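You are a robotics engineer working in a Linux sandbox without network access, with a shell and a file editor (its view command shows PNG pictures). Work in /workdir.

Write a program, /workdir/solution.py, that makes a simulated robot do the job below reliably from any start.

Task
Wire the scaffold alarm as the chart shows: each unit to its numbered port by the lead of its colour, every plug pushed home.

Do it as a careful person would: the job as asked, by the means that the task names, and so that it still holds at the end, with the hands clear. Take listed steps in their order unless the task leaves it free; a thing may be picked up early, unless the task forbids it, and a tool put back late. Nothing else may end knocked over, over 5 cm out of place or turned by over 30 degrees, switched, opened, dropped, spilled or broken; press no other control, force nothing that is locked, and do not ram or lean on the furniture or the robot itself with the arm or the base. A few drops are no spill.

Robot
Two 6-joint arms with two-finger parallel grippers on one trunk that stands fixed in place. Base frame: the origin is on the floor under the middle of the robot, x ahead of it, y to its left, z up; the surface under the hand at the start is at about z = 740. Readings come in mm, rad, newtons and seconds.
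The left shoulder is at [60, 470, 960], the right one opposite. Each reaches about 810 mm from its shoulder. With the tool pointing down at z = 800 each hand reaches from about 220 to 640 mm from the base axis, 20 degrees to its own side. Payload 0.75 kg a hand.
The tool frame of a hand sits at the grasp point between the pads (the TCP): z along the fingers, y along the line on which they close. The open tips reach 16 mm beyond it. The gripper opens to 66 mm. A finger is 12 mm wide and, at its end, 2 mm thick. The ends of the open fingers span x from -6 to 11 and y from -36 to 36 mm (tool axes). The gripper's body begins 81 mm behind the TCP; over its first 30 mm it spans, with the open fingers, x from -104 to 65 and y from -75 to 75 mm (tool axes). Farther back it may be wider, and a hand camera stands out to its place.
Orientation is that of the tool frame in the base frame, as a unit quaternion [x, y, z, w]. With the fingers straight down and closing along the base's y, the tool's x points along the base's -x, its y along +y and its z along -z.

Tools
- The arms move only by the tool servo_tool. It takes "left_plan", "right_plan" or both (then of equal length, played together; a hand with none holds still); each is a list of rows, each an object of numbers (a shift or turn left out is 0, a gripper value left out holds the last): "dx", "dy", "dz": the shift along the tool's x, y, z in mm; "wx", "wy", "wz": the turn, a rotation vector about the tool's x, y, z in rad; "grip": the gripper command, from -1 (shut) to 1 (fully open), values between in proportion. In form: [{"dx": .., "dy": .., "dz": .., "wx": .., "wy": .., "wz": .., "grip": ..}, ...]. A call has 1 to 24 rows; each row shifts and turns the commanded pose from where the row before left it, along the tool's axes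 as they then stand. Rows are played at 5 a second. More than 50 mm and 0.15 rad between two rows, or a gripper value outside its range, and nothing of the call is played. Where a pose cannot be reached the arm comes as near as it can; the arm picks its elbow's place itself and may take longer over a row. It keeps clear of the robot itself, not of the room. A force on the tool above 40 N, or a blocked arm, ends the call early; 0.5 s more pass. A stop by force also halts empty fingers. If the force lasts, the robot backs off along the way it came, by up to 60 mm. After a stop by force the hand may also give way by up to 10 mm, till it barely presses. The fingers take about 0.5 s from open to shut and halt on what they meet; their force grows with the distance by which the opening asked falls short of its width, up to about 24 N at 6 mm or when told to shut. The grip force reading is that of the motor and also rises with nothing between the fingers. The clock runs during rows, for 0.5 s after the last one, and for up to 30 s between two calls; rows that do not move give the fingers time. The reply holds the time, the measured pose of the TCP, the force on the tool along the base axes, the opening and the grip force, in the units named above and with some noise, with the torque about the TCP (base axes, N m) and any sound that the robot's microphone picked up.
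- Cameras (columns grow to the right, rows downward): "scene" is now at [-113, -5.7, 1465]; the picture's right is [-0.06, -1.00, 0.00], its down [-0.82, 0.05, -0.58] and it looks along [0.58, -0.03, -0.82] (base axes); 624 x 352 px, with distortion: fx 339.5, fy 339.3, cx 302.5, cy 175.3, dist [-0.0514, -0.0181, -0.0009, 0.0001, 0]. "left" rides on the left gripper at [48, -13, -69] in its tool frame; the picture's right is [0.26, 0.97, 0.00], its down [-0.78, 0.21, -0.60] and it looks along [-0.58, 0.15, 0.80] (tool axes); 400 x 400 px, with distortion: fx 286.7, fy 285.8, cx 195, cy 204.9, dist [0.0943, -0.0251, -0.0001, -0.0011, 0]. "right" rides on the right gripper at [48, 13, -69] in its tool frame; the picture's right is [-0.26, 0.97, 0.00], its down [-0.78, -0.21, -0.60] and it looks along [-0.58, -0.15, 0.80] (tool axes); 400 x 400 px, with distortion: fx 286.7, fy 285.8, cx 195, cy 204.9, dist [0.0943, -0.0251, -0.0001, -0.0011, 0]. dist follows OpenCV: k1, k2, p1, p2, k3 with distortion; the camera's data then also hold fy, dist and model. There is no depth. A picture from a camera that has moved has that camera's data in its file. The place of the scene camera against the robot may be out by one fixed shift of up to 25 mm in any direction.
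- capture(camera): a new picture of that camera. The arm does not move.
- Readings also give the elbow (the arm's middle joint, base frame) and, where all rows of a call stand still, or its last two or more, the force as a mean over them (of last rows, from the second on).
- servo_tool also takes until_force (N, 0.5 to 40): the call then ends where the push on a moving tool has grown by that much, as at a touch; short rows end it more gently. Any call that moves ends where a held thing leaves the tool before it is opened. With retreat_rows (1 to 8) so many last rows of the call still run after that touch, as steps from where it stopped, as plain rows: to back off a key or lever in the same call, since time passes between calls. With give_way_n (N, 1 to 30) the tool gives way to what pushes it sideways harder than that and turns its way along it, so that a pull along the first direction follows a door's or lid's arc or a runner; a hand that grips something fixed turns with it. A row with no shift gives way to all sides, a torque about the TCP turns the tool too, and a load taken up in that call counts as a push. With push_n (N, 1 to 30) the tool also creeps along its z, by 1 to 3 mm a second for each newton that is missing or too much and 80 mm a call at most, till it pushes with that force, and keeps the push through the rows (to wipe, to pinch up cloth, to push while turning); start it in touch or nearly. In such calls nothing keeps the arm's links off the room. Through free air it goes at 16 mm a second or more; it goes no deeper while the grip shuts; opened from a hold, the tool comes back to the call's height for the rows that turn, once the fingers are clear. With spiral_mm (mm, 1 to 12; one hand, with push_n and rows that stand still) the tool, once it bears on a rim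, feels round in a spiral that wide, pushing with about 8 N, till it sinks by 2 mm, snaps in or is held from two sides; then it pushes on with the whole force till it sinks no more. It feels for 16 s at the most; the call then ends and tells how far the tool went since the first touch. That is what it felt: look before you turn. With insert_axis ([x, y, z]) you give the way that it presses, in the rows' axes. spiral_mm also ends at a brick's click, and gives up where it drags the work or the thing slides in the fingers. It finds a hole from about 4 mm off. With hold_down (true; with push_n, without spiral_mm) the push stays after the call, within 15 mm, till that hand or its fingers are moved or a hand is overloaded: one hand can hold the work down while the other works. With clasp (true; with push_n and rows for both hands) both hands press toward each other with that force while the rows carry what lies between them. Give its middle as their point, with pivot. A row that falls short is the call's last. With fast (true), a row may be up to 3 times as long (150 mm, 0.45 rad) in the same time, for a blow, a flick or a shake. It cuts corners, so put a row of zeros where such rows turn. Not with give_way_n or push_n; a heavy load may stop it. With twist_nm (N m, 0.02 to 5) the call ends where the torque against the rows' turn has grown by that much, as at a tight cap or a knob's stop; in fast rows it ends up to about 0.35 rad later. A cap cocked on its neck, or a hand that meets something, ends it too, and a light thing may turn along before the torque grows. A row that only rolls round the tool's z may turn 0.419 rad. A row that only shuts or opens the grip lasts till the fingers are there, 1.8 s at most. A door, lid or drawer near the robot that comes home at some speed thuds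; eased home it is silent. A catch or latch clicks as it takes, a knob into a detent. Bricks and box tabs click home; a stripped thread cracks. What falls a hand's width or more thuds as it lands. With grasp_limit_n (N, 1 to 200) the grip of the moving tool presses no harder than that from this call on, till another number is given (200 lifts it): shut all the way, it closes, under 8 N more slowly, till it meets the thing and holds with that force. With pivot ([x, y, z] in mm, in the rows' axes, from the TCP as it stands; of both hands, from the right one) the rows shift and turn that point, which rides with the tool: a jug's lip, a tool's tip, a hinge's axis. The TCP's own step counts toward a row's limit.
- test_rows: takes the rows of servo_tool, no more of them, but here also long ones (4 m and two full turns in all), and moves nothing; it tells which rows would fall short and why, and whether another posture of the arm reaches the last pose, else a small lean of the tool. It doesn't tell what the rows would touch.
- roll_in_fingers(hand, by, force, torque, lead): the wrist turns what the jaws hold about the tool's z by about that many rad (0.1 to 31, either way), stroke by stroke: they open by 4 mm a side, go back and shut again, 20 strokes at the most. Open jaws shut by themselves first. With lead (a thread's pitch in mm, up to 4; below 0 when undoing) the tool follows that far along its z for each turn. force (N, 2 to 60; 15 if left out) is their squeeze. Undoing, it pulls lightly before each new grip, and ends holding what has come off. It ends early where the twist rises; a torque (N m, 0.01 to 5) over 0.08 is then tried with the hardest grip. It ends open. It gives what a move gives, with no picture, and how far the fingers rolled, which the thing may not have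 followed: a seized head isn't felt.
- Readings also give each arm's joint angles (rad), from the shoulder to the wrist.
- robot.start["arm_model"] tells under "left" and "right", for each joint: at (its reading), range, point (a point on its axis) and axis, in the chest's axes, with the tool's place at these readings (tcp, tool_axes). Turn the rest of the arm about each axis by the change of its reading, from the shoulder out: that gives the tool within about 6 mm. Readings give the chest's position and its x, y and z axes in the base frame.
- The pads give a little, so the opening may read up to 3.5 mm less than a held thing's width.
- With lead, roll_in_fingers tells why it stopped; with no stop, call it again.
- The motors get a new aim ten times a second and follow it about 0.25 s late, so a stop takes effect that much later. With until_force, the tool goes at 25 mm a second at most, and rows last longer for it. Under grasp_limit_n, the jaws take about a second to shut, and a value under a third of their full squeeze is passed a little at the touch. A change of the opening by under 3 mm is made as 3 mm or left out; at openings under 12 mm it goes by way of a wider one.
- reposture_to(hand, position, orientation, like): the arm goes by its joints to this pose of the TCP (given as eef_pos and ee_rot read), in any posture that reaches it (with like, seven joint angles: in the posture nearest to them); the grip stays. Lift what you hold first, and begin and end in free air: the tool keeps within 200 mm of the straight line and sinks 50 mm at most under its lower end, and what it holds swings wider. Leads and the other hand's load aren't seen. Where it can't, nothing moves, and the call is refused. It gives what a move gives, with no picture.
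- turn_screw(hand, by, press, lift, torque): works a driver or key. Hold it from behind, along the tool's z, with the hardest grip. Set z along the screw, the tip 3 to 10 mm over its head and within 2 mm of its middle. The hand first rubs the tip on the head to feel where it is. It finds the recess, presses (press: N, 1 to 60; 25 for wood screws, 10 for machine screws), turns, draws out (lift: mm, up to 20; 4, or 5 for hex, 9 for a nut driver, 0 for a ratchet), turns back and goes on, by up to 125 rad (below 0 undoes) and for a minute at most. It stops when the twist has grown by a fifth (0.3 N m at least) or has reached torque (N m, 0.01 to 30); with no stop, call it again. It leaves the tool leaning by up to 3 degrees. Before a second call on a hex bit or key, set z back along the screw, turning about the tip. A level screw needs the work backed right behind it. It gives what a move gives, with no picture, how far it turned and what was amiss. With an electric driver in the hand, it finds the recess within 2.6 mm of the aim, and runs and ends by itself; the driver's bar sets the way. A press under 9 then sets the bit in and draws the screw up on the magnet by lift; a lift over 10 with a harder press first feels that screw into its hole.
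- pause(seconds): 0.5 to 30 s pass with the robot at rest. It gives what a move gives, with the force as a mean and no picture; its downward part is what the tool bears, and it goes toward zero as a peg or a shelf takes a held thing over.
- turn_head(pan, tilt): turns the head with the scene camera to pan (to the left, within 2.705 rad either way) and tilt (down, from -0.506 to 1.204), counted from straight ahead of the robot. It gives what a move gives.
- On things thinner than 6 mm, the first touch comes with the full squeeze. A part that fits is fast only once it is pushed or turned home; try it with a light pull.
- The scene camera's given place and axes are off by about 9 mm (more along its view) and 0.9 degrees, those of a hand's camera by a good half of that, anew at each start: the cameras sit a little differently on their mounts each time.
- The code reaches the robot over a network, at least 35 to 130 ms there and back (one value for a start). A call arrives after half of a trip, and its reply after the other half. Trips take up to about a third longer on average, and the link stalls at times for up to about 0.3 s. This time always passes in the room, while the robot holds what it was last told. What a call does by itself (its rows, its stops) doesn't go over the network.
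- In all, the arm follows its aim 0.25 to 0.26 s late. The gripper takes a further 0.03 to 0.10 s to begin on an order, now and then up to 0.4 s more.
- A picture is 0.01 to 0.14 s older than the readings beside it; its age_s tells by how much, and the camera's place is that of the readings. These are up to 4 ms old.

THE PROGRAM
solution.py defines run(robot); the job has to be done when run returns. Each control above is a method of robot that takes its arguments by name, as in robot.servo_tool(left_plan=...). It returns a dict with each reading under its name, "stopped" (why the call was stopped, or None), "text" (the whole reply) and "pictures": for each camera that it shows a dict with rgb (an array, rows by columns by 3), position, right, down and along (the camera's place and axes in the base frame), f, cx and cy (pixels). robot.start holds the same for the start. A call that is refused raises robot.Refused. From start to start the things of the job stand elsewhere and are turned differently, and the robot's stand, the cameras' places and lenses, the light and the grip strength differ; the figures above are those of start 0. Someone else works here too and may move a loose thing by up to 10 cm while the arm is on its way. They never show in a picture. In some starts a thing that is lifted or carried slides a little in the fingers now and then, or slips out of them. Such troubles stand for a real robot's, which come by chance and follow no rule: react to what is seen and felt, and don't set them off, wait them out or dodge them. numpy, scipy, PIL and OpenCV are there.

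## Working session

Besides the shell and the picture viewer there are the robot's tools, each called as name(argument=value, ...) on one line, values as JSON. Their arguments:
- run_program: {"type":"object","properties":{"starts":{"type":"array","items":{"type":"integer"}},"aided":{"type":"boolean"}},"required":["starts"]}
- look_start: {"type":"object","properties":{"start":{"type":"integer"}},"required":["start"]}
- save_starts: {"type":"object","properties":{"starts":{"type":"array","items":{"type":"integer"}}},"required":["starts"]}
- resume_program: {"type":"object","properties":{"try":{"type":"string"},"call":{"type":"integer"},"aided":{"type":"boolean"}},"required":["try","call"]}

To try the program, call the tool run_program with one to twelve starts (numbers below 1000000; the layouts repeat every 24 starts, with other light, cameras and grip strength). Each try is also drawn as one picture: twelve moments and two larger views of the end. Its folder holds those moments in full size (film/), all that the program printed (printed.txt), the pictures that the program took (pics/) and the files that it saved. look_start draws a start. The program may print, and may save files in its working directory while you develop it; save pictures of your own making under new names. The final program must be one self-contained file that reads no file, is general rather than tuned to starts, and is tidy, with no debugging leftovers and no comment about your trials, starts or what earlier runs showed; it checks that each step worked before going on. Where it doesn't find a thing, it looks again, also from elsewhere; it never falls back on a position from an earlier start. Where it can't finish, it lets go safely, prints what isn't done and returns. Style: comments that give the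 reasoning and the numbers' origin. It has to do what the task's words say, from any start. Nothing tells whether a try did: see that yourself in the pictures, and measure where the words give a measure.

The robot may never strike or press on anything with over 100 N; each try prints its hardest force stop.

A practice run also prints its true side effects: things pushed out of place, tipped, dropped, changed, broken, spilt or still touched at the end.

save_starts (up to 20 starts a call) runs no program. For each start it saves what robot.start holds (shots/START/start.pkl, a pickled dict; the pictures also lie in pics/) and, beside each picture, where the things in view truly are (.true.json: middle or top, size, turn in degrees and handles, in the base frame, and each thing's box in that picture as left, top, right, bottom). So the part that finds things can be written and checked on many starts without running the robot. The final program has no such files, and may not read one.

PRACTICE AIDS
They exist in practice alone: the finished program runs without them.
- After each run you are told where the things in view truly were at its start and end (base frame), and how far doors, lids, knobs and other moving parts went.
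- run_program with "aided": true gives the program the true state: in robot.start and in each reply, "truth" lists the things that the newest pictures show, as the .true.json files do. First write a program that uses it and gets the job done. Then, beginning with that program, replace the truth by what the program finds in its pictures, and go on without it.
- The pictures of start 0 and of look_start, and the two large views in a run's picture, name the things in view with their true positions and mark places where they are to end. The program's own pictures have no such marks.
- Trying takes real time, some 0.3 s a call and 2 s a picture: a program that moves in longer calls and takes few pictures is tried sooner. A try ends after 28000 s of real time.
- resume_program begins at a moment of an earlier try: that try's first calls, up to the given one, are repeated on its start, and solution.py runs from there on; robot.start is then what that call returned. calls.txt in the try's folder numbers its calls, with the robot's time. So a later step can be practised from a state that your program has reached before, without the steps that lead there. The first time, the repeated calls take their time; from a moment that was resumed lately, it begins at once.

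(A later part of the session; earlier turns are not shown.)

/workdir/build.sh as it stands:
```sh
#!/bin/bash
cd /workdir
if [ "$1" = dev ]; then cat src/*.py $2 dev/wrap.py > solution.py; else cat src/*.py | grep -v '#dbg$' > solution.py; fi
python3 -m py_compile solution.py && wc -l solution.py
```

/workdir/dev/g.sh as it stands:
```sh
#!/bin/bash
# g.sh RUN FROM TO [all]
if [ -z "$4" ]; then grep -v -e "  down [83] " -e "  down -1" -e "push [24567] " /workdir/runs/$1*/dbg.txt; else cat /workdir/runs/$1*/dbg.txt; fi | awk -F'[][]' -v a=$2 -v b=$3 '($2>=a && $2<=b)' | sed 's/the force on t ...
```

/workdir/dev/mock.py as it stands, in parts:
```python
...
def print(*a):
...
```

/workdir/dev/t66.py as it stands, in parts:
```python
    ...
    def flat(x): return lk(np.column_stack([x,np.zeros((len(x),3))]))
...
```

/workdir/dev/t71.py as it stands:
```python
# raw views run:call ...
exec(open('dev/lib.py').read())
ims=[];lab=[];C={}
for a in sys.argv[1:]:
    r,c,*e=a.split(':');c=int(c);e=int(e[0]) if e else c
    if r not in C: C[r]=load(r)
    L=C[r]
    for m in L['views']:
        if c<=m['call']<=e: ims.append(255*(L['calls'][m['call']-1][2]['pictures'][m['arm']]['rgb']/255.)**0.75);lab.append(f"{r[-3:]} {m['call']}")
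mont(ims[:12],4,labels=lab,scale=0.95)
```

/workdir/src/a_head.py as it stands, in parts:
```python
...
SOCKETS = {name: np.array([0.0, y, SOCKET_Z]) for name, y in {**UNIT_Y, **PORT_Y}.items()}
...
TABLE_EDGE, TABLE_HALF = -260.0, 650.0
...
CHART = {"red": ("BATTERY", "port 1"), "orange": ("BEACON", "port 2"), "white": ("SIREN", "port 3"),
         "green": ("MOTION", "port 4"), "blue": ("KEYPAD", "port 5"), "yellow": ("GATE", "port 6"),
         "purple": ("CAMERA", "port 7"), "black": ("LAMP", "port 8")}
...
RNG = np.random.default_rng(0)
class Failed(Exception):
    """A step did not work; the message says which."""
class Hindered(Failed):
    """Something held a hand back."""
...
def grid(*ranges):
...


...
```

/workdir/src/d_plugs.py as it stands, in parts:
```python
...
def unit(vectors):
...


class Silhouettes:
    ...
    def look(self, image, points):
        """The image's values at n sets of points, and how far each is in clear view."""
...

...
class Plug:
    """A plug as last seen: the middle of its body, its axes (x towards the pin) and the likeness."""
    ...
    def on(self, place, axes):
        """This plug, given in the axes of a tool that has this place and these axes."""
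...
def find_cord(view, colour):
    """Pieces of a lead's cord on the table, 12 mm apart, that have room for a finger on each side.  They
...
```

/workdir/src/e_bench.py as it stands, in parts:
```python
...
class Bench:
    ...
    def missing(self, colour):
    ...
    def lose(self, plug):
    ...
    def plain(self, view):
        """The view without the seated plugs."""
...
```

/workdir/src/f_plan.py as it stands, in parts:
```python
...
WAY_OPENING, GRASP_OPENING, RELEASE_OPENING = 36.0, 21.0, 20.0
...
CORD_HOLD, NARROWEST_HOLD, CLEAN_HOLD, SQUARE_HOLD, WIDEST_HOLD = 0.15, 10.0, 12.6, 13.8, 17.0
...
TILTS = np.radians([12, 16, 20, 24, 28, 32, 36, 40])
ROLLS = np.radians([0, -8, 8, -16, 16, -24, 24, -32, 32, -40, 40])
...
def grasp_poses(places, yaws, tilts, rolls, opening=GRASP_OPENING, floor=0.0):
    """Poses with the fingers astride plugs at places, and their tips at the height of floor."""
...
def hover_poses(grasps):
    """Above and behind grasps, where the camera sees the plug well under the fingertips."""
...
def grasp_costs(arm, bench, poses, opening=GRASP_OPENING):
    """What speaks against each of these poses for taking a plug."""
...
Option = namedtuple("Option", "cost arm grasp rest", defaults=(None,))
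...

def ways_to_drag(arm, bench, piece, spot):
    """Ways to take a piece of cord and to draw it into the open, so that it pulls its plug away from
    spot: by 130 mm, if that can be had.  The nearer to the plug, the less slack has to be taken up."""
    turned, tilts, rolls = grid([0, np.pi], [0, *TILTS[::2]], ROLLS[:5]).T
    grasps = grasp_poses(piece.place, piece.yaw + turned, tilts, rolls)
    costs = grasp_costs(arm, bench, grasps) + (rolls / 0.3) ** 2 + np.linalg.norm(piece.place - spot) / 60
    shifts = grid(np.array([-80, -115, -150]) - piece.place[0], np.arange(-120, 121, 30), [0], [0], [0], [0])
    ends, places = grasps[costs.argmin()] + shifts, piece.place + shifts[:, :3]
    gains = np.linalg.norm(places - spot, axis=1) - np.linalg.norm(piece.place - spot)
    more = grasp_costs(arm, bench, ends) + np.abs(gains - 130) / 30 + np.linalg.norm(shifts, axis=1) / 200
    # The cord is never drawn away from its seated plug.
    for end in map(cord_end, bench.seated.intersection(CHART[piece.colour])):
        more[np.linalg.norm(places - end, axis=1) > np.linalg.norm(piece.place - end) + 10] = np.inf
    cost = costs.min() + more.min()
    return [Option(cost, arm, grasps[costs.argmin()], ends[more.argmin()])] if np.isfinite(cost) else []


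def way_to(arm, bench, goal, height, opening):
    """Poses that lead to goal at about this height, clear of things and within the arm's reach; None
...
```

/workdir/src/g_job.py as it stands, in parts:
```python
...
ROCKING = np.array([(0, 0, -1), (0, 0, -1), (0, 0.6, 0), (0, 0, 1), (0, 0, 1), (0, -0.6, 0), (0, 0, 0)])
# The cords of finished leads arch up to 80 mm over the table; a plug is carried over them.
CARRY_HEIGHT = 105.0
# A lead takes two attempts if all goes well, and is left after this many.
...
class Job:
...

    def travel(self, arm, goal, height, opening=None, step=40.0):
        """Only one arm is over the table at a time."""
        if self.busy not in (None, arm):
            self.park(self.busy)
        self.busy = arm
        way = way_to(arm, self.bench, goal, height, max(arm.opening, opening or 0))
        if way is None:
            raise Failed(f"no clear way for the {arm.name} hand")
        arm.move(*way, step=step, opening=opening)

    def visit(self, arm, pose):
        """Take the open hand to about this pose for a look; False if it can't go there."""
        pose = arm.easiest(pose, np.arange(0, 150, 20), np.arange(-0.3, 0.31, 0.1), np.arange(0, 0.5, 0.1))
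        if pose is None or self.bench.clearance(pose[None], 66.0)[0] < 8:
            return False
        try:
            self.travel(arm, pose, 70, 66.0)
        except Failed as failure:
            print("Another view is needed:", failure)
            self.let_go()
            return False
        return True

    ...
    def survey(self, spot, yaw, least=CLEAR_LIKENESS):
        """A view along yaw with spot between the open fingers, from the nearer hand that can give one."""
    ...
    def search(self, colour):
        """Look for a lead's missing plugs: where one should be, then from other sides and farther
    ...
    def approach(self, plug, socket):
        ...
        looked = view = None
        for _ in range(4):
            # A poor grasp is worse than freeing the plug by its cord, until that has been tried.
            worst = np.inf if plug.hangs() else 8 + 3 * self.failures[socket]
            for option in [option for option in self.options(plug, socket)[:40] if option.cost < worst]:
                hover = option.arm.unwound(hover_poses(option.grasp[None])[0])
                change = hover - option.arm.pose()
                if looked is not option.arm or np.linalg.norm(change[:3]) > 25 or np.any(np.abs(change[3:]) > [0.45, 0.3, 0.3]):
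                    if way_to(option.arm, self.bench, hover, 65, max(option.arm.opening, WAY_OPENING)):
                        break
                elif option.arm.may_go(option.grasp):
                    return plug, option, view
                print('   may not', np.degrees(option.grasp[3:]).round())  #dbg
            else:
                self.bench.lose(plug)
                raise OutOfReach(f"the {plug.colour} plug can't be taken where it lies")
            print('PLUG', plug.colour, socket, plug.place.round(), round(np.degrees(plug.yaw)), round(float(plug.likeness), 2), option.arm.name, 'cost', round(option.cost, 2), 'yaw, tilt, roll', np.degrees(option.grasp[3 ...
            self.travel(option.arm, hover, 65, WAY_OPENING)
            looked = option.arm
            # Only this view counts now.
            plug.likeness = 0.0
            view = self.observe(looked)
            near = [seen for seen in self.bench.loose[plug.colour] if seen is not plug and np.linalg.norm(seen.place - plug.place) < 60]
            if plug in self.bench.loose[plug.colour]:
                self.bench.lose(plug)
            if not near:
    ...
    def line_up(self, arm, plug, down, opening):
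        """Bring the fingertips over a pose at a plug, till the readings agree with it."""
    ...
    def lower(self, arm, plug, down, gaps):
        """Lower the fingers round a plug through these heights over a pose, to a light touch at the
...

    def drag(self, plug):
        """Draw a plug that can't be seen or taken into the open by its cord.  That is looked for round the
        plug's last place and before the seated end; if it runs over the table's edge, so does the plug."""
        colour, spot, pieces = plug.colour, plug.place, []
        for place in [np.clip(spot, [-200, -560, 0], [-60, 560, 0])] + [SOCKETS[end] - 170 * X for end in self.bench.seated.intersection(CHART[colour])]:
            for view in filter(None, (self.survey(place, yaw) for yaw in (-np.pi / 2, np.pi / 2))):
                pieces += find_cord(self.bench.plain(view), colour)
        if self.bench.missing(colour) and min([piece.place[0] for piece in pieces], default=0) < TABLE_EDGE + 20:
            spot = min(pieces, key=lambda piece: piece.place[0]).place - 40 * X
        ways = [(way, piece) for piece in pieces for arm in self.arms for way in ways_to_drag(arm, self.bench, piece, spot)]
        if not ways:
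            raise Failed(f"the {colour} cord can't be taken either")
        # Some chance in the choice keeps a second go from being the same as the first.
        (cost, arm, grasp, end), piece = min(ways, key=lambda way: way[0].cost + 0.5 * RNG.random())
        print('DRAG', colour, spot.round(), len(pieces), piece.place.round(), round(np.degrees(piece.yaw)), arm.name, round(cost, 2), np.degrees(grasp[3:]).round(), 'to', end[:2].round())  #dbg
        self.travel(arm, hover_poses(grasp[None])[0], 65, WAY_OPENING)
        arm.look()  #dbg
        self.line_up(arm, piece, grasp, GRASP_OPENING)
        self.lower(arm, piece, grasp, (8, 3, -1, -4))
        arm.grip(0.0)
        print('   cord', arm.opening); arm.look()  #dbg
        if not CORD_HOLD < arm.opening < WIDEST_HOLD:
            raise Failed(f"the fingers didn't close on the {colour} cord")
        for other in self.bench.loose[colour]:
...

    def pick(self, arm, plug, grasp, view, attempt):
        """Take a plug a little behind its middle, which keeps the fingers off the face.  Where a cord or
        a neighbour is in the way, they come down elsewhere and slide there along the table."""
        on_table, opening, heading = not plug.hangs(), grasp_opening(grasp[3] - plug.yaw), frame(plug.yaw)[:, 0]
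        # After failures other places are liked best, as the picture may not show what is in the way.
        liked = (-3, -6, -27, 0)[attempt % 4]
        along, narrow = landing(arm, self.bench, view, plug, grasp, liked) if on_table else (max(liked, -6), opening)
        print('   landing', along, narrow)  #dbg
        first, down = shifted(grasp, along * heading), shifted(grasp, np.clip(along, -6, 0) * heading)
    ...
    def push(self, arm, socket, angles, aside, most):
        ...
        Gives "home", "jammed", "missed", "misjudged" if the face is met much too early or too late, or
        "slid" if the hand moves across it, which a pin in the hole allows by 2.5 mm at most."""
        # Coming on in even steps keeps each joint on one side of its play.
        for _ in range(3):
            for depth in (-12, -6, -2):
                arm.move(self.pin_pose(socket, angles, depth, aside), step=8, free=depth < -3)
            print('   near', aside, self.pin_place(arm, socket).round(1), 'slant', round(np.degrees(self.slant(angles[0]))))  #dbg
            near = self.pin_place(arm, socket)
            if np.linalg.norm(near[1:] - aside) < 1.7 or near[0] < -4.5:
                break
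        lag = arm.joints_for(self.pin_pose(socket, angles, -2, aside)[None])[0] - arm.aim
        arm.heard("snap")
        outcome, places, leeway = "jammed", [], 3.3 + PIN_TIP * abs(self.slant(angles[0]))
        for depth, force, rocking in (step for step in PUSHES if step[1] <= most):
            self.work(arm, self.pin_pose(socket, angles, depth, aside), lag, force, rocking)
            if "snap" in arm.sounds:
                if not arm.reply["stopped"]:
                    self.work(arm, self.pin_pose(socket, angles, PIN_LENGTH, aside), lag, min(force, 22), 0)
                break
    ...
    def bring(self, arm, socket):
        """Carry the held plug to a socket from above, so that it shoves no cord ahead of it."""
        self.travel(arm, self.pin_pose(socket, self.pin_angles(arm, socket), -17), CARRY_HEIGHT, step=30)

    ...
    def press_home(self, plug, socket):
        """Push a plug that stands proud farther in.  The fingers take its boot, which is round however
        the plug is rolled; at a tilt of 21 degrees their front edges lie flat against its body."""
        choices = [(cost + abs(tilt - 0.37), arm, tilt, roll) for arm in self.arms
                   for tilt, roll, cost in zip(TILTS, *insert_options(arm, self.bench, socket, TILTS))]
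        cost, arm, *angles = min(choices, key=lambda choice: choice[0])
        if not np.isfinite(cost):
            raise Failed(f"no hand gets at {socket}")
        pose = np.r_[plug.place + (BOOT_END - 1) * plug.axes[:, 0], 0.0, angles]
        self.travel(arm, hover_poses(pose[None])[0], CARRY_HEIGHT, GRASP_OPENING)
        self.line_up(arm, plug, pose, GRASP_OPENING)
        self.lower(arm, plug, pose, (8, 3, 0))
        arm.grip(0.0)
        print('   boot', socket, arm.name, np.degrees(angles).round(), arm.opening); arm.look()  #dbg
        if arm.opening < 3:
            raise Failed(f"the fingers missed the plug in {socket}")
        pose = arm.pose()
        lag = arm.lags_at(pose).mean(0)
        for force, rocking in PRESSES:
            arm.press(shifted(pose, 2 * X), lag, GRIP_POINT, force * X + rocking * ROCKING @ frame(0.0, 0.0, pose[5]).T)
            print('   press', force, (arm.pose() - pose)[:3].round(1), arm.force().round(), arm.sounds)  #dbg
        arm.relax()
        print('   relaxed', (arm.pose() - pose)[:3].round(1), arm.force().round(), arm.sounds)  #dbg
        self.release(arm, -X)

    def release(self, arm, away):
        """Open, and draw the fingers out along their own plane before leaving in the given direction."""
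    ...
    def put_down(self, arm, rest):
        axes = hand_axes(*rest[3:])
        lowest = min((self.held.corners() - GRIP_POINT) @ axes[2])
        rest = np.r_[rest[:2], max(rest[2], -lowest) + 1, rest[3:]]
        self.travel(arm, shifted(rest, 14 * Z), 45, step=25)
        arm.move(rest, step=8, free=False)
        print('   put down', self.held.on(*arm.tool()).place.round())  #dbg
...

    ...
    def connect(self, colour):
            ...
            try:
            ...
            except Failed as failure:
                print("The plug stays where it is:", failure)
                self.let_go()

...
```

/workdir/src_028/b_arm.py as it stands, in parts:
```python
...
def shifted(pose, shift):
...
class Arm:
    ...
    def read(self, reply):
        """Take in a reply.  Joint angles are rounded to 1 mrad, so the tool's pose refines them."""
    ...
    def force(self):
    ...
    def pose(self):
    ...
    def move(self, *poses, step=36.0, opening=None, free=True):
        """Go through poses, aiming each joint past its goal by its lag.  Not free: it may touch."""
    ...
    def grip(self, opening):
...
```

View /workdir/m1.png

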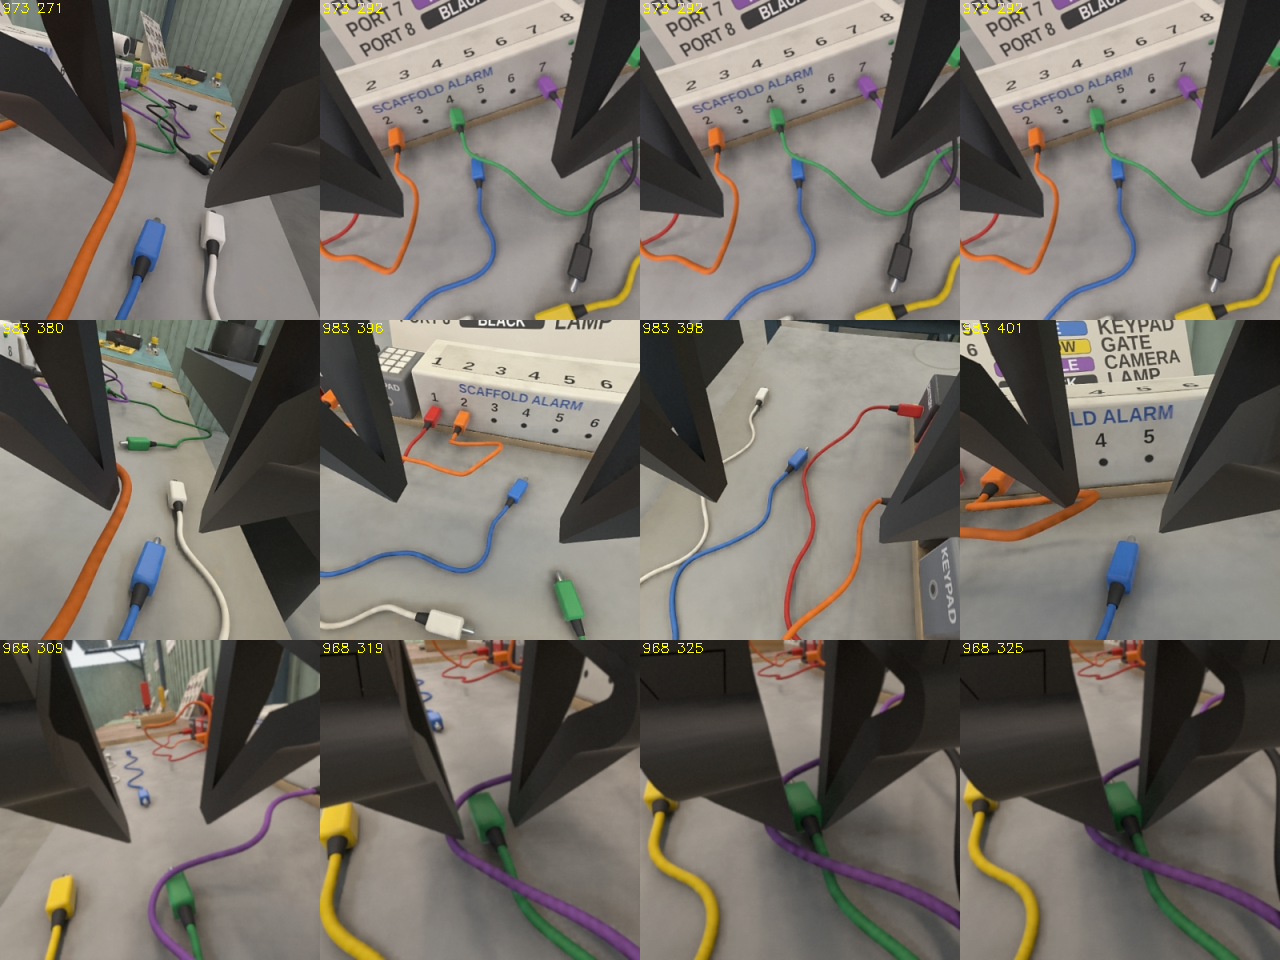

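```bash
cd /workdir && grep -n "travel(\|way_to(\|CARRY_HEIGHT" src/*.py && python - <<'EOF'
p='src/g_job.py'; s=open(p).read()
s=s.replace('''# The cords of finished leads arch up to 80 mm over the table; a plug is carried over them.
CARRY_HEIGHT = 105.0''','''# The cords of finished leads arch up to 80 mm over the table; fingers that pass lower hook them.
TRAVEL_HEIGHT = 105.0''')
s=s.replace('def travel(self, arm, goal, height, opening=None, step=40.0):','def travel(self, arm, goal, opening=None, step=40.0, height=TRAVEL_HEIGHT):')
s=s.replace('self.travel(arm, pose, 70, 66.0)','self.travel(arm, pose, 66.0)')
s=s.replace('way_to(option.arm, self.bench, hover, 65, max','way_to(option.arm, self.bench, hover, TRAVEL_HEIGHT, max')
s=s.replace('self.travel(option.arm, hover, 65, WAY_OPENING)','self.travel(option.arm, hover, WAY_OPENING)')
s=s.replace('self.travel(arm, hover_poses(grasp[None])[0], 65, WAY_OPENING)','self.travel(arm, hover_poses(grasp[None])[0], WAY_OPENING)')
s=s.replace('-17), CARRY_HEIGHT, step=30)','-17), step=30)')
s=s.replace('[0], CARRY_HEIGHT, GRASP_OPENING)','[0], GRASP_OPENING)')
s=s.replace('''        self.travel(arm, shifted(rest, 14 * Z), 45, step=25)''','''        nearby = np.linalg.norm((rest - arm.pose())[:2]) < 80
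        self.travel(arm, shifted(rest, 14 * Z), step=25, height=45 if nearby else TRAVEL_HEIGHT)''')
s=s.replace('''            if np.linalg.norm(near[1:] - aside) < 1.7 or near[0] < -4.5:
                break
''','''            if np.linalg.norm(near[1:] - aside) > 8:
                raise Hindered(f"something holds the hand off {socket}")
            if np.linalg.norm(near[1:] - aside) < 1.7 or near[0] < -4.5:
                break
''')
open(p,'w').write(s)
EOF
grep -n "CARRY_HEIGHT" src/*.py; grep -h " near " runs/026*/dbg.txt runs/028*/dbg.txt | python -c "
import sys,re,numpy as np
D=[]
for l in sys.stdin:
    m=re.search(r'\((-?\d+), (-?\d+)\) \[(.*?)\]',l);v=np.array(m[3].split(),float);D.append(np.hypot(v[1]-int(m[1]),v[2]-int(m[2])))
print(np.sort(D)[-12:].round(1),len(D))"; ./build.sh dev; timeout 500 python dev/mock.py 42 2>&1 | tail -5; python dev/snap.py 028_start983 565 "job.drag(job.bench.trace('yellow'))"
```

```text
src/f_plan.py:192:def way_to(arm, bench, goal, height, opening):
src/g_job.py:30:CARRY_HEIGHT = 105.0
src/g_job.py:54:        way = way_to(arm, self.bench, pose, 130, arm.opening) if arm is self.busy else [pose]
src/g_job.py:65:    def travel(self, arm, goal, height, opening=None, step=40.0):
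src/g_job.py:70:        way = way_to(arm, self.bench, goal, height, max(arm.opening, opening or 0))
src/g_job.py:81:            self.travel(arm, pose, 70, 66.0)
src/g_job.py:192:                    if way_to(option.arm, self.bench, hover, 65, max(option.arm.opening, WAY_OPENING)):
src/g_job.py:201:            self.travel(option.arm, hover, 65, WAY_OPENING)
src/g_job.py:260:        self.travel(arm, hover_poses(grasp[None])[0], 65, WAY_OPENING)
src/g_job.py:430:        self.travel(arm, self.pin_pose(socket, self.pin_angles(arm, socket), -17), CARRY_HEIGHT, step=30)
src/g_job.py:486:        self.travel(arm, hover_poses(pose[None])[0], CARRY_HEIGHT, GRASP_OPENING)
src/g_job.py:516:        self.travel(arm, shifted(rest, 14 * Z), 45, step=25)
[ 3.4  3.7  3.9  4.   4.2  4.6  4.9  5.   5.2  5.3  5.9 13.5] 539
2144 solution.py
PLUG blue port 5 [-229.   22.    6.] -99 0.9 right cost 2.32 yaw, tilt, roll [-99.  24. -24.] rest None
PLUG blue KEYPAD [-171.  381.    6.] 83 0.9 left cost 0.16 yaw, tilt, roll [83. 24.  0.] rest None
PLUG yellow port 6 [-207.  -45.    7.] 90 0.9 right cost 1.23 yaw, tilt, roll [90. 24. 16.] rest None
PLUG yellow GATE [-210. -414.    7.] -94 0.9 right cost 1.37 yaw, tilt, roll [-108.   36.   -8.] rest None
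left set() rows 3277 13.386237144470215
2165 solution.py
[304] Trying again: the green plug didn't go into port 4
[390] Trying again: stopped in row 8 (left hand): the force on the tool passed its limit at 40 N (the readings are from after the 
[565] cpu 84 pics 70
```

resume_program(try="028_start983", call=565)

```text
start 983: the program ran to its end; ended at 2696 s after 688 calls; force stops 9, the hardest at 40 N; side effects: none; picture: runs/030_start983/film.png
truly, at the start (base frame, mm): red lead middle [344.0, 322.0, 743.0]; red plug middle [338.0, 502.0, 747.0], turned -89.0 degrees; red plug middle [349.0, 140.0, 746.0], turned -40.0 degrees; white lead middle [242.0, 327.0, 743.0]; white plug middle [239.0, 509.0, 746.0], turned -42.0 degrees; white plug middle [244.0, 145.0, 746.0], turned -48.0 degrees; orange lead middle [407.0, 329.0, 743.0]; orange plug middle [423.0, 510.0, 746.0], turned -50.0 degrees; orange plug middle [391.0, 148.0, 746.0], turned -50.0 degrees; blue lead middle [313.0, 395.0, 743.0]; blue plug middle [360.0, 571.0, 746.0], turned -9.0 degrees; blue plug middle [266.0, 219.0, 746.0], turned -55.0 degrees; green lead middle [361.0, -203.0, 744.0]; green plug middle [294.0, -35.0, 746.0], turned 20.0 degrees; green plug middle [402.0, -378.0, 746.0], turned -149.0 degrees; purple lead middle [405.0, -111.0, 743.0]
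truly, at the end (base frame, mm): red lead middle [366.0, 352.0, 760.0]; red plug middle [436.0, 485.0, 776.0], turned -90.0 degrees; red plug middle [436.0, 227.0, 776.0], turned -98.0 degrees; white lead middle [366.0, 283.0, 768.0]; white plug middle [436.0, 420.0, 777.0], turned 99.0 degrees; white plug middle [436.0, 155.0, 776.0], turned -91.0 degrees; orange lead middle [380.0, 218.0, 770.0]; orange plug middle [437.0, 355.0, 776.0], turned 90.0 degrees; orange plug middle [436.0, 190.0, 775.0], turned -107.0 degrees; blue lead middle [353.0, 182.0, 758.0]; blue plug middle [436.0, 290.0, 776.0], turned 93.0 degrees; blue plug middle [437.0, 82.0, 776.0], turned 141.0 degrees; green lead middle [352.0, 9.0, 764.0]; green plug middle [436.0, 118.0, 777.0], turned 179.0 degrees; green plug middle [436.0, -90.0, 776.0], turned 12.0 degrees; purple lead middle [353.0, -91.0, 771.0]
[11] DRAG yellow [-301. -354.    2.] 47 [-238. -354.    2.] 0 right 1.82 [180.  20.   0.] to [-115. -324.]
[78] Trying again: the yellow plug is no longer where it was
[109] Trying again: the yellow plug is no longer where it was
[140] Trying again: the yellow plug is no longer where it was
[176] Trying again: the yellow plug is no longer where it was
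[189] DRAG yellow [-302. -340.    2.] 52 [-220. -335.    2.] 0 right 2.15 [180.  20.   0.] to [-115. -245.]
[200] The plug stays where it is: the fingers didn't close on the yellow cord
[293] Trying again: no yellow plug is to be seen
[305] DRAG yellow [-302. -315.    2.] 52 [-224. -334.    2.] 0 right 2.22 [180.  20.   0.] to [-115. -214.]
[316] The plug stays where it is: the fingers didn't close on the yellow cord
[354] Trying again: the yellow plug is no longer where it was
[405] Trying again: the yellow plug is no longer where it was
[488] Trying again: no yellow plug is to be seen
[500] DRAG yellow [-302. -335.    2.] 49 [-224. -328.    2.] 0 right 2.11 [180.  20.   0.] to [-115. -238.]
[511] The plug stays where it is: the fingers didn't close on the yellow cord
[688] Not done: yellow into port 6
[688] cpu 310 pics 240
```

```bash
cd /workdir && dev/g.sh 030_start983 0 30 all; dev/g.sh 030_start983 186 202 all; dev/g.sh 030_start983 303 318 all; python dev/t71.py 030_start983:2:24 030_start983:192:202
```

```text
[11] DRAG yellow [-301. -354.    2.] 47 [-238. -354.    2.] 0 right 1.82 [180.  20.   0.] to [-115. -324.]
[16]    above 17 [-0.  -1.3 16.8]
[17]    down 8 [ 0.6 -0.5  8. ] -1
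[18]    down 3 [-0.1 -0.8  2.4] 1
[19]    down -1 [-0.4 -1.1  1. ] 10
[21]    cord 2.1
[23]    dragged 2.1 [-8. -5.  3.]
[30]    search yellow [-176.6 -333.7   -1.6] 0.62 []
[189] DRAG yellow [-302. -340.    2.] 52 [-220. -335.    2.] 0 right 2.15 [180.  20.   0.] to [-115. -245.]
[194]    above 17 [-0.2 -0.1 16.9]
[195]    down 8 [-0.1  0.3  8. ] 2
[196]    down 3 [ 0.2 -0.4  3.4] 0
[197]    down -1 [-0.5 -1.6  2. ] 12
[199]    cord 0.0
[200] The plug stays where it is: the fingers didn't close on the yellow cord
[305] DRAG yellow [-302. -315.    2.] 52 [-224. -334.    2.] 0 right 2.22 [180.  20.   0.] to [-115. -214.]
[310]    above 17 [ 0.1 -0.2 16.6]
[311]    down 8 [0.3 0.8 6.9] 0
[312]    down 3 [-1.6 -1.5  4. ] 4
[313]    down -1 [-1.7 -1.7  2.9] 13
[315]    cord 0.0
[316] The plug stays where it is: the fingers didn't close on the yellow cord
```

View /workdir/m1.png

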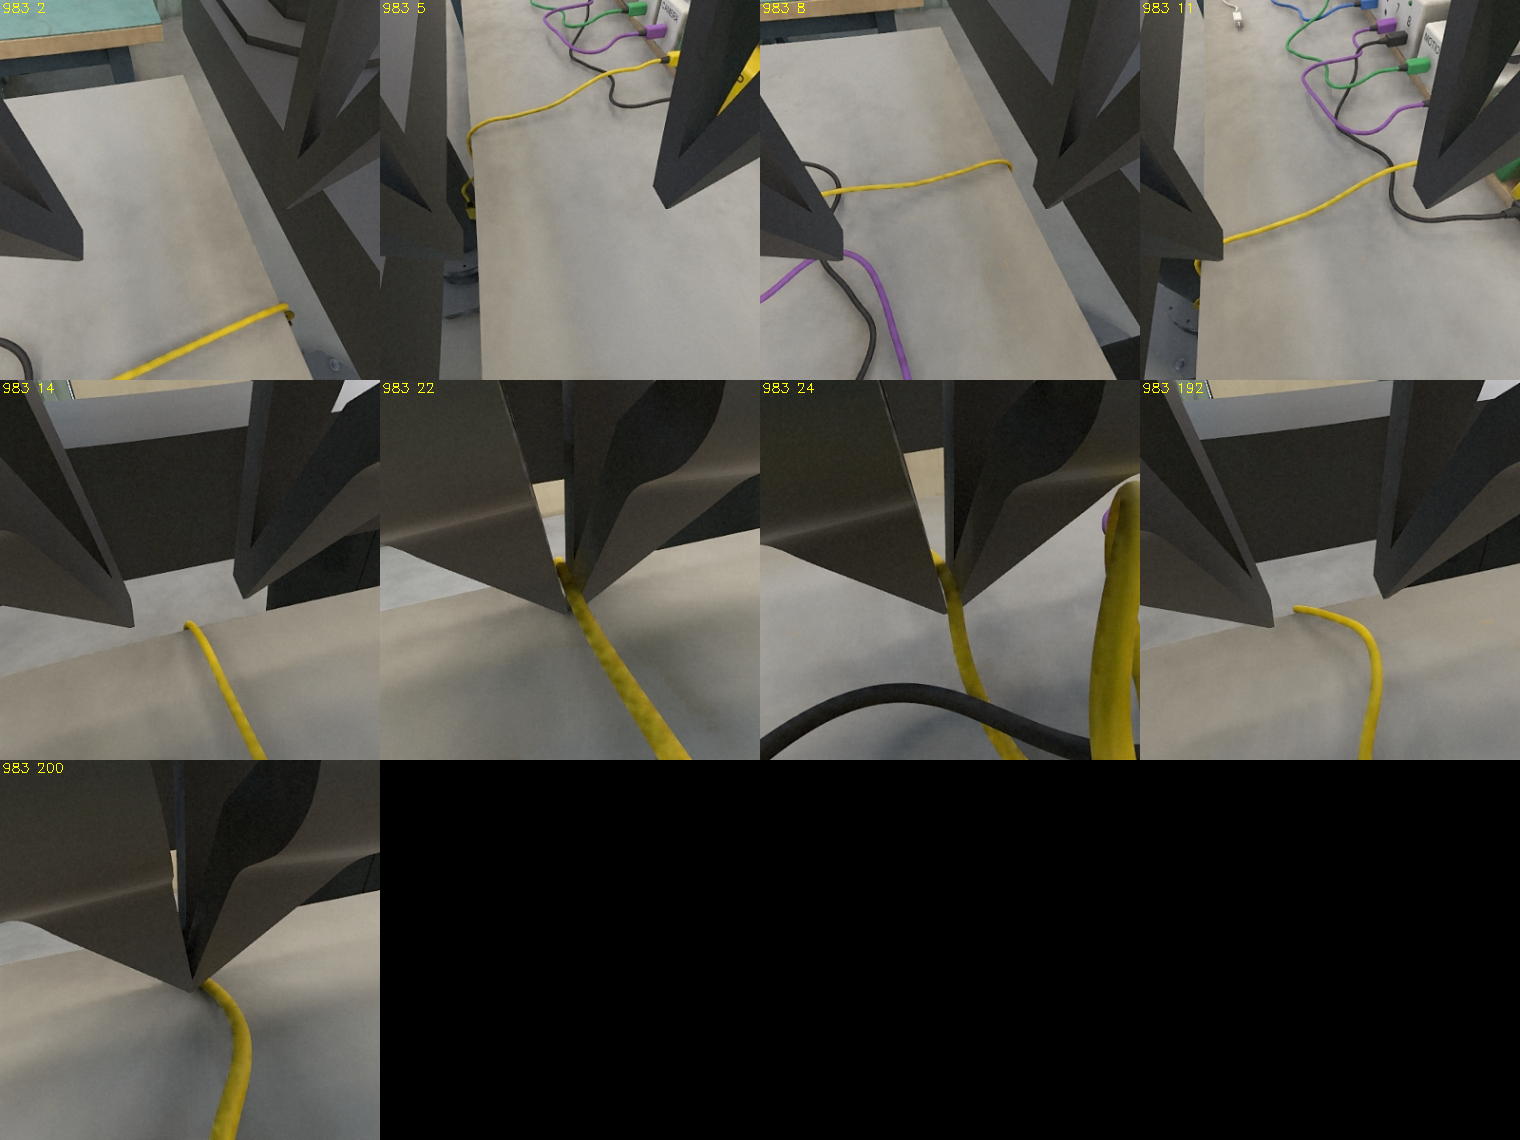

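```bash
cd /workdir && cat > /tmp/exp.py <<'EOF'
def experiment():
    for n,(x,tilt,mode) in enumerate([(-170,0,'std'),(-170,20,'std'),(-170,0,'firm'),(-170,20,'firm'),(-150,0,'std'),(-150,20,'std'),(-150,0,'firm'),(-150,20,'firm'),(-190,12,'std'),(-190,12,'firm'),(-190,30,'std'),(-190,30,'firm')]):
        if n%4==0:
            view=job.survey(np.array([-170,-340,0]),-np.pi/2)
            pieces=find_cord(job.bench.plain(view),'yellow')
        piece=min(pieces,key=lambda p:abs(p.place[0]-x))
        arm=job.arms[1]
        grasps=grasp_poses(piece.place,piece.yaw+np.array([0,np.pi]),np.radians(tilt),0.0)
        costs=grasp_costs(arm,job.bench,grasps)
        if not np.isfinite(costs.min()): print('EXP none',x,tilt);continue
        grasp=grasps[costs.argmin()]
        job.travel(arm,hover_poses(grasp[None])[0],WAY_OPENING,height=55)
        job.line_up(arm,piece,grasp,GRASP_OPENING)
        relax=arm.relax
        if mode=='firm': arm.relax=lambda:None
        h=job.lower(arm,piece,grasp,(8,3,-1,-4))
        arm.relax=relax
        arm.grip(0.0);w=arm.opening
        arm.move(shifted(grasp,15*Z),step=8,free=False)
        print('EXP',x,tilt,mode,np.degrees(grasp[3]).round(),round(h,1),w,arm.opening)
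        arm.move(shifted(grasp,5*Z),step=8,free=False)
        job.release(arm,0*X)
experiment()
raise Failed('end')
EOF
python dev/snap.py 028_start983 565 "$(cat /tmp/exp.py)"
```

```text
2165 solution.py
```

resume_program(try="028_start983", call=565)

```text
start 983: the program ran to its end; ended at 1236 s after 158 calls; force stops 0; side effects: none; picture: runs/031_start983/film.png
truly, at the start (base frame, mm): red lead middle [344.0, 322.0, 743.0]; red plug middle [338.0, 502.0, 747.0], turned -89.0 degrees; red plug middle [349.0, 140.0, 746.0], turned -40.0 degrees; white lead middle [242.0, 327.0, 743.0]; white plug middle [239.0, 509.0, 746.0], turned -42.0 degrees; white plug middle [244.0, 145.0, 746.0], turned -48.0 degrees; orange lead middle [407.0, 329.0, 743.0]; orange plug middle [423.0, 510.0, 746.0], turned -50.0 degrees; orange plug middle [391.0, 148.0, 746.0], turned -50.0 degrees; blue lead middle [313.0, 395.0, 743.0]; blue plug middle [360.0, 571.0, 746.0], turned -9.0 degrees; blue plug middle [266.0, 219.0, 746.0], turned -55.0 degrees; green lead middle [361.0, -203.0, 744.0]; green plug middle [294.0, -35.0, 746.0], turned 20.0 degrees; green plug middle [402.0, -378.0, 746.0], turned -149.0 degrees; purple lead middle [405.0, -111.0, 743.0]
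truly, at the end (base frame, mm): red lead middle [365.0, 352.0, 761.0]; red plug middle [436.0, 485.0, 776.0], turned -90.0 degrees; red plug middle [436.0, 227.0, 776.0], turned -97.0 degrees; white lead middle [242.0, 327.0, 743.0]; white plug middle [239.0, 509.0, 746.0], turned -43.0 degrees; white plug middle [244.0, 145.0, 746.0], turned -47.0 degrees; orange lead middle [381.0, 215.0, 781.0]; orange plug middle [435.0, 354.0, 776.0], turned 94.0 degrees; orange plug middle [436.0, 190.0, 776.0], turned -100.0 degrees; blue lead middle [353.0, 182.0, 760.0]; blue plug middle [436.0, 290.0, 777.0], turned 99.0 degrees; blue plug middle [437.0, 82.0, 776.0], turned 128.0 degrees; green lead middle [352.0, 9.0, 764.0]; green plug middle [436.0, 118.0, 777.0], turned 179.0 degrees; green plug middle [436.0, -90.0, 776.0], turned 11.0 degrees; purple lead middle [353.0, -91.0, 773.0]
[12] EXP -170 0 std 0.0 0.3 1.5 1.5
[24] EXP -170 20 std 180.0 0.7 2.1 2.1
[37] EXP -170 0 firm 0.0 0.1 2.3 1.7
[49] EXP -170 20 firm 180.0 0.7 2.3 2.1
[65] EXP -150 0 std 0.0 2.7 2.5 2.3
[78] EXP -150 20 std 180.0 2.8 0.0 0.0
[90] EXP -150 0 firm 0.0 3.0 2.5 2.5
[102] EXP -150 20 firm 180.0 3.1 0.0 0.0
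[119] EXP -190 12 std 180.0 0.7 2.1 2.1
[130] EXP -190 12 firm 180.0 0.8 1.5 1.5
[142] EXP -190 30 std 180.0 1.0 1.7 1.7
[153] EXP -190 30 firm 180.0 1.2 1.7 1.9
[156] Giving up: end
[158] Not done: white into SIREN, white into port 3, yellow into port 6
[158] cpu 4 pics 3
```

```bash
cd /workdir && python - <<'EOF'
p='src/f_plan.py'; s=open(p).read()
a=s.index('def ways_to_drag('); b=s.index('def way_to(arm')
s=s[:a]+'''def way_to_drag(arm, bench, piece, spot):
    """The best way to take a piece of cord and to draw it into the open, so that it pulls its plug away
    from spot: by 130 mm, or by twice that if the plug hangs over the table's edge.  The nearer to the
    plug, the less slack has to be taken up.  Tilted fingertips may pass over a cord that lies flat."""
    turned, tilts, rolls = grid([0, np.pi], [0, *TILTS[::2]], ROLLS[:5]).T
    grasps = grasp_poses(piece.place, piece.yaw + turned, tilts, rolls)
    costs = grasp_costs(arm, bench, grasps) + 5 * tilts + (rolls / 0.15) ** 2 + np.linalg.norm(piece.place - spot) / 60
    shifts = grid(np.array([-80, -115, -150]) - piece.place[0], np.arange(-240, 241, 30), [0], [0], [0], [0])
    ends, places = grasps[costs.argmin()] + shifts, piece.place + shifts[:, :3]
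    gains = np.linalg.norm(places - spot, axis=1) - np.linalg.norm(piece.place - spot)
    more = grasp_costs(arm, bench, ends) + np.abs(gains - (130 if spot[0] > TABLE_EDGE else 260)) / 30 + np.linalg.norm(shifts, axis=1) / 200
    # The cord is never drawn away from its seated plug, nor towards the table's end.
    more[np.abs(places[:, 1]) > TABLE_HALF - 150] = np.inf
    for end in map(cord_end, bench.seated.intersection(CHART[piece.colour])):
        more[np.linalg.norm(places - end, axis=1) > np.linalg.norm(piece.place - end) + 10] = np.inf
    return Option(costs.min() + more.min(), arm, grasps[costs.argmin()], ends[more.argmin()])


'''+s[b:]
open(p,'w').write(s)

p='src/g_job.py'; s=open(p).read()
a=s.index('    def drag(self, plug):'); b=s.index('    def pick(self')
s=s[:a]+'''    def take_cord(self, pieces, spot):
        """Close a hand on one of these pieces of cord, trying up to three.  Gives that piece and the way on."""
        ways = [(piece, way_to_drag(arm, self.bench, piece, spot)) for piece in pieces for arm in self.arms]
        for _ in range(3):
            # Some chance in the choice keeps a later go from being the same as this one.
            piece, way = min(ways, key=lambda choice: choice[1].cost + 0.5 * RNG.random(), default=(None, None))
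            if not (way and np.isfinite(way.cost)):
                break
            print('DRAG', piece.colour, spot.round(), len(pieces), piece.place.round(), round(np.degrees(piece.yaw)), way.arm.name, round(way.cost, 2), np.degrees(way.grasp[3:]).round(), 'to', way.rest[:2].round())  #dbg
            self.travel(way.arm, hover_poses(way.grasp[None])[0], WAY_OPENING)
            way.arm.look()  #dbg
            self.line_up(way.arm, piece, way.grasp, GRASP_OPENING)
            self.lower(way.arm, piece, way.grasp, (8, 3, -1, -4))
            way.arm.grip(0.0)
            print('   cord', way.arm.opening); way.arm.look()  #dbg
            if CORD_HOLD < way.arm.opening < WIDEST_HOLD:
                return piece, way
            self.release(way.arm, 0 * X)
            ways = [choice for choice in ways if np.linalg.norm(choice[0].place - piece.place) > 15]
        raise Failed("its cord can't be taken either")

    def drag(self, plug):
        """Draw a plug that can't be seen or taken into the open by its cord.  That is looked for round the
        plug's last place and before the seated end; if it runs over the table's edge, so does the plug."""
        colour, spot, pieces = plug.colour, plug.place, []
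        ends = [SOCKETS[end] - 170 * X for end in self.bench.seated.intersection(CHART[colour])]
        for place, yaw in product([np.clip(spot, [-200, -560, 0], [-60, 560, 0]), *ends], (-np.pi / 2, np.pi / 2)):
            view = self.survey(place, yaw)
            pieces += find_cord(self.bench.plain(view), colour) if view else []
        if self.bench.missing(colour) and any(piece.place[0] < TABLE_EDGE + 10 for piece in pieces):
            spot = min(pieces, key=lambda piece: piece.place[0]).place - 40 * X
        piece, (_, arm, grasp, end) = self.take_cord(pieces, spot)
        for other in self.bench.loose[colour]:
            self.bench.lose(other)
        self.bench.traces[colour].append(Plug(colour, end[:3] + unit(spot - end[:3]) * np.linalg.norm(spot - piece.place), plug.axes))
        # The hand sets off low, which draws the plug out from under things, and rises to pass over other cords.
        arm.move(shifted(grasp, 15 * Z), shifted(end, 0.3 * np.linalg.norm(end - grasp) * Z), shifted(end, 15 * Z), step=15, free=False)
        print('   dragged', arm.opening, arm.force().round()); arm.look()  #dbg
        self.release(arm, 0 * X)

'''+s[b:]
s=s.replace('print("The plug stays where it is:", failure)','print(f"The {colour} plug stays where it is:", failure)')
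open(p,'w').write(s)
EOF
python dev/snap.py 028_start983 565 "job.drag(job.bench.trace('yellow')); job.connect('yellow'); raise Failed('end')"
```

```text
2175 solution.py
```

resume_program(try="028_start983", call=565)

```text
start 983: the program ran to its end; ended at 1105 s after 63 calls; force stops 0; side effects: none; picture: runs/032_start983/film.png
truly, at the start (base frame, mm): red lead middle [344.0, 322.0, 743.0]; red plug middle [338.0, 502.0, 747.0], turned -89.0 degrees; red plug middle [349.0, 140.0, 746.0], turned -40.0 degrees; white lead middle [242.0, 327.0, 743.0]; white plug middle [239.0, 509.0, 746.0], turned -42.0 degrees; white plug middle [244.0, 145.0, 746.0], turned -48.0 degrees; orange lead middle [407.0, 329.0, 743.0]; orange plug middle [423.0, 510.0, 746.0], turned -50.0 degrees; orange plug middle [391.0, 148.0, 746.0], turned -50.0 degrees; blue lead middle [313.0, 395.0, 743.0]; blue plug middle [360.0, 571.0, 746.0], turned -9.0 degrees; blue plug middle [266.0, 219.0, 746.0], turned -55.0 degrees; green lead middle [361.0, -203.0, 744.0]; green plug middle [294.0, -35.0, 746.0], turned 20.0 degrees; green plug middle [402.0, -378.0, 746.0], turned -149.0 degrees; purple lead middle [405.0, -111.0, 743.0]
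truly, at the end (base frame, mm): red lead middle [365.0, 352.0, 761.0]; red plug middle [436.0, 485.0, 776.0], turned -90.0 degrees; red plug middle [436.0, 227.0, 776.0], turned -97.0 degrees; white lead middle [242.0, 327.0, 743.0]; white plug middle [239.0, 509.0, 746.0], turned -43.0 degrees; white plug middle [244.0, 145.0, 746.0], turned -47.0 degrees; orange lead middle [381.0, 215.0, 781.0]; orange plug middle [435.0, 354.0, 776.0], turned 94.0 degrees; orange plug middle [436.0, 190.0, 776.0], turned -100.0 degrees; blue lead middle [353.0, 182.0, 759.0]; blue plug middle [436.0, 290.0, 777.0], turned 98.0 degrees; blue plug middle [437.0, 82.0, 776.0], turned 129.0 degrees; green lead middle [352.0, 9.0, 764.0]; green plug middle [436.0, 118.0, 777.0], turned 179.0 degrees; green plug middle [436.0, -90.0, 776.0], turned 14.0 degrees; purple lead middle [353.0, -91.0, 768.0]
[11] DRAG yellow [-302. -354.    2.] 47 [-232. -346.    2.] 0 right 5.15 [180.  12.   0.] to [-115. -136.]
[62] Trying again: the yellow plug is no longer where it was
[62] Giving up: end
[63] Not done: white into SIREN, white into port 3, yellow into port 6
[63] cpu 26 pics 21
```

```bash
cd /workdir && dev/g.sh 032_start983 0 70 all; python dev/t71.py 032_start983:14:45
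```

```text
[11] DRAG yellow [-302. -354.    2.] 47 [-232. -346.    2.] 0 right 5.15 [180.  12.   0.] to [-115. -136.]
[16]    above 17 [-0.5 -1.9 16.8]
[17]    down 8 [ 0.2 -0.5  8.3] -1
[18]    down 3 [-1.6 -0.3  2.7] 0
[19]    down -1 [-1.6 -1.5  0.8] 10
[21]    cord 1.7
[24]    dragged 1.7 [-0. -5.  4.]
[31]    search yellow [-160.9 -189.5   -1.6] 0.62 []
[33]    search yellow [-180.  -180.    -1.6] 0.62 []
[35]    search yellow [ -60.  -180.    -1.6] 0.62 []
[37]    search yellow [-160.9 -189.5    0. ] 0.62 []
[39]    search yellow [-180. -180.    0.] 0.62 []
[41]    search yellow [-180.  -360.    -1.6] 0.62 []
[44]    search yellow [-180.     0.    -1.6] 0.62 []
[47]    search yellow [ -60.  -360.    -1.6] 0.62 []
[50]    search yellow [-60.    0.   -1.6] 0.62 []
[52]    search yellow [ -60. -180.    0.] 0.62 []
[55]    search yellow [-160.9 -189.5    1.6] 0.62 []
[57]    search yellow [-180.  -180.     1.6] 0.62 []
[60]    search yellow [-160.9 -189.5   -1.6] 0.48 [([-77.0, -299.0], -58, 0.57)]
[60] PLUG yellow port 6 [ -77. -299.    6.] -58 0.57 right cost 0.53 ytr [-58.  32.   0.]
[62] Trying again: the yellow plug is no longer where it was
[62] Giving up: end
[63] Not done: white into SIREN, white into port 3, yellow into port 6
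[63] cpu 26 pics 21
```

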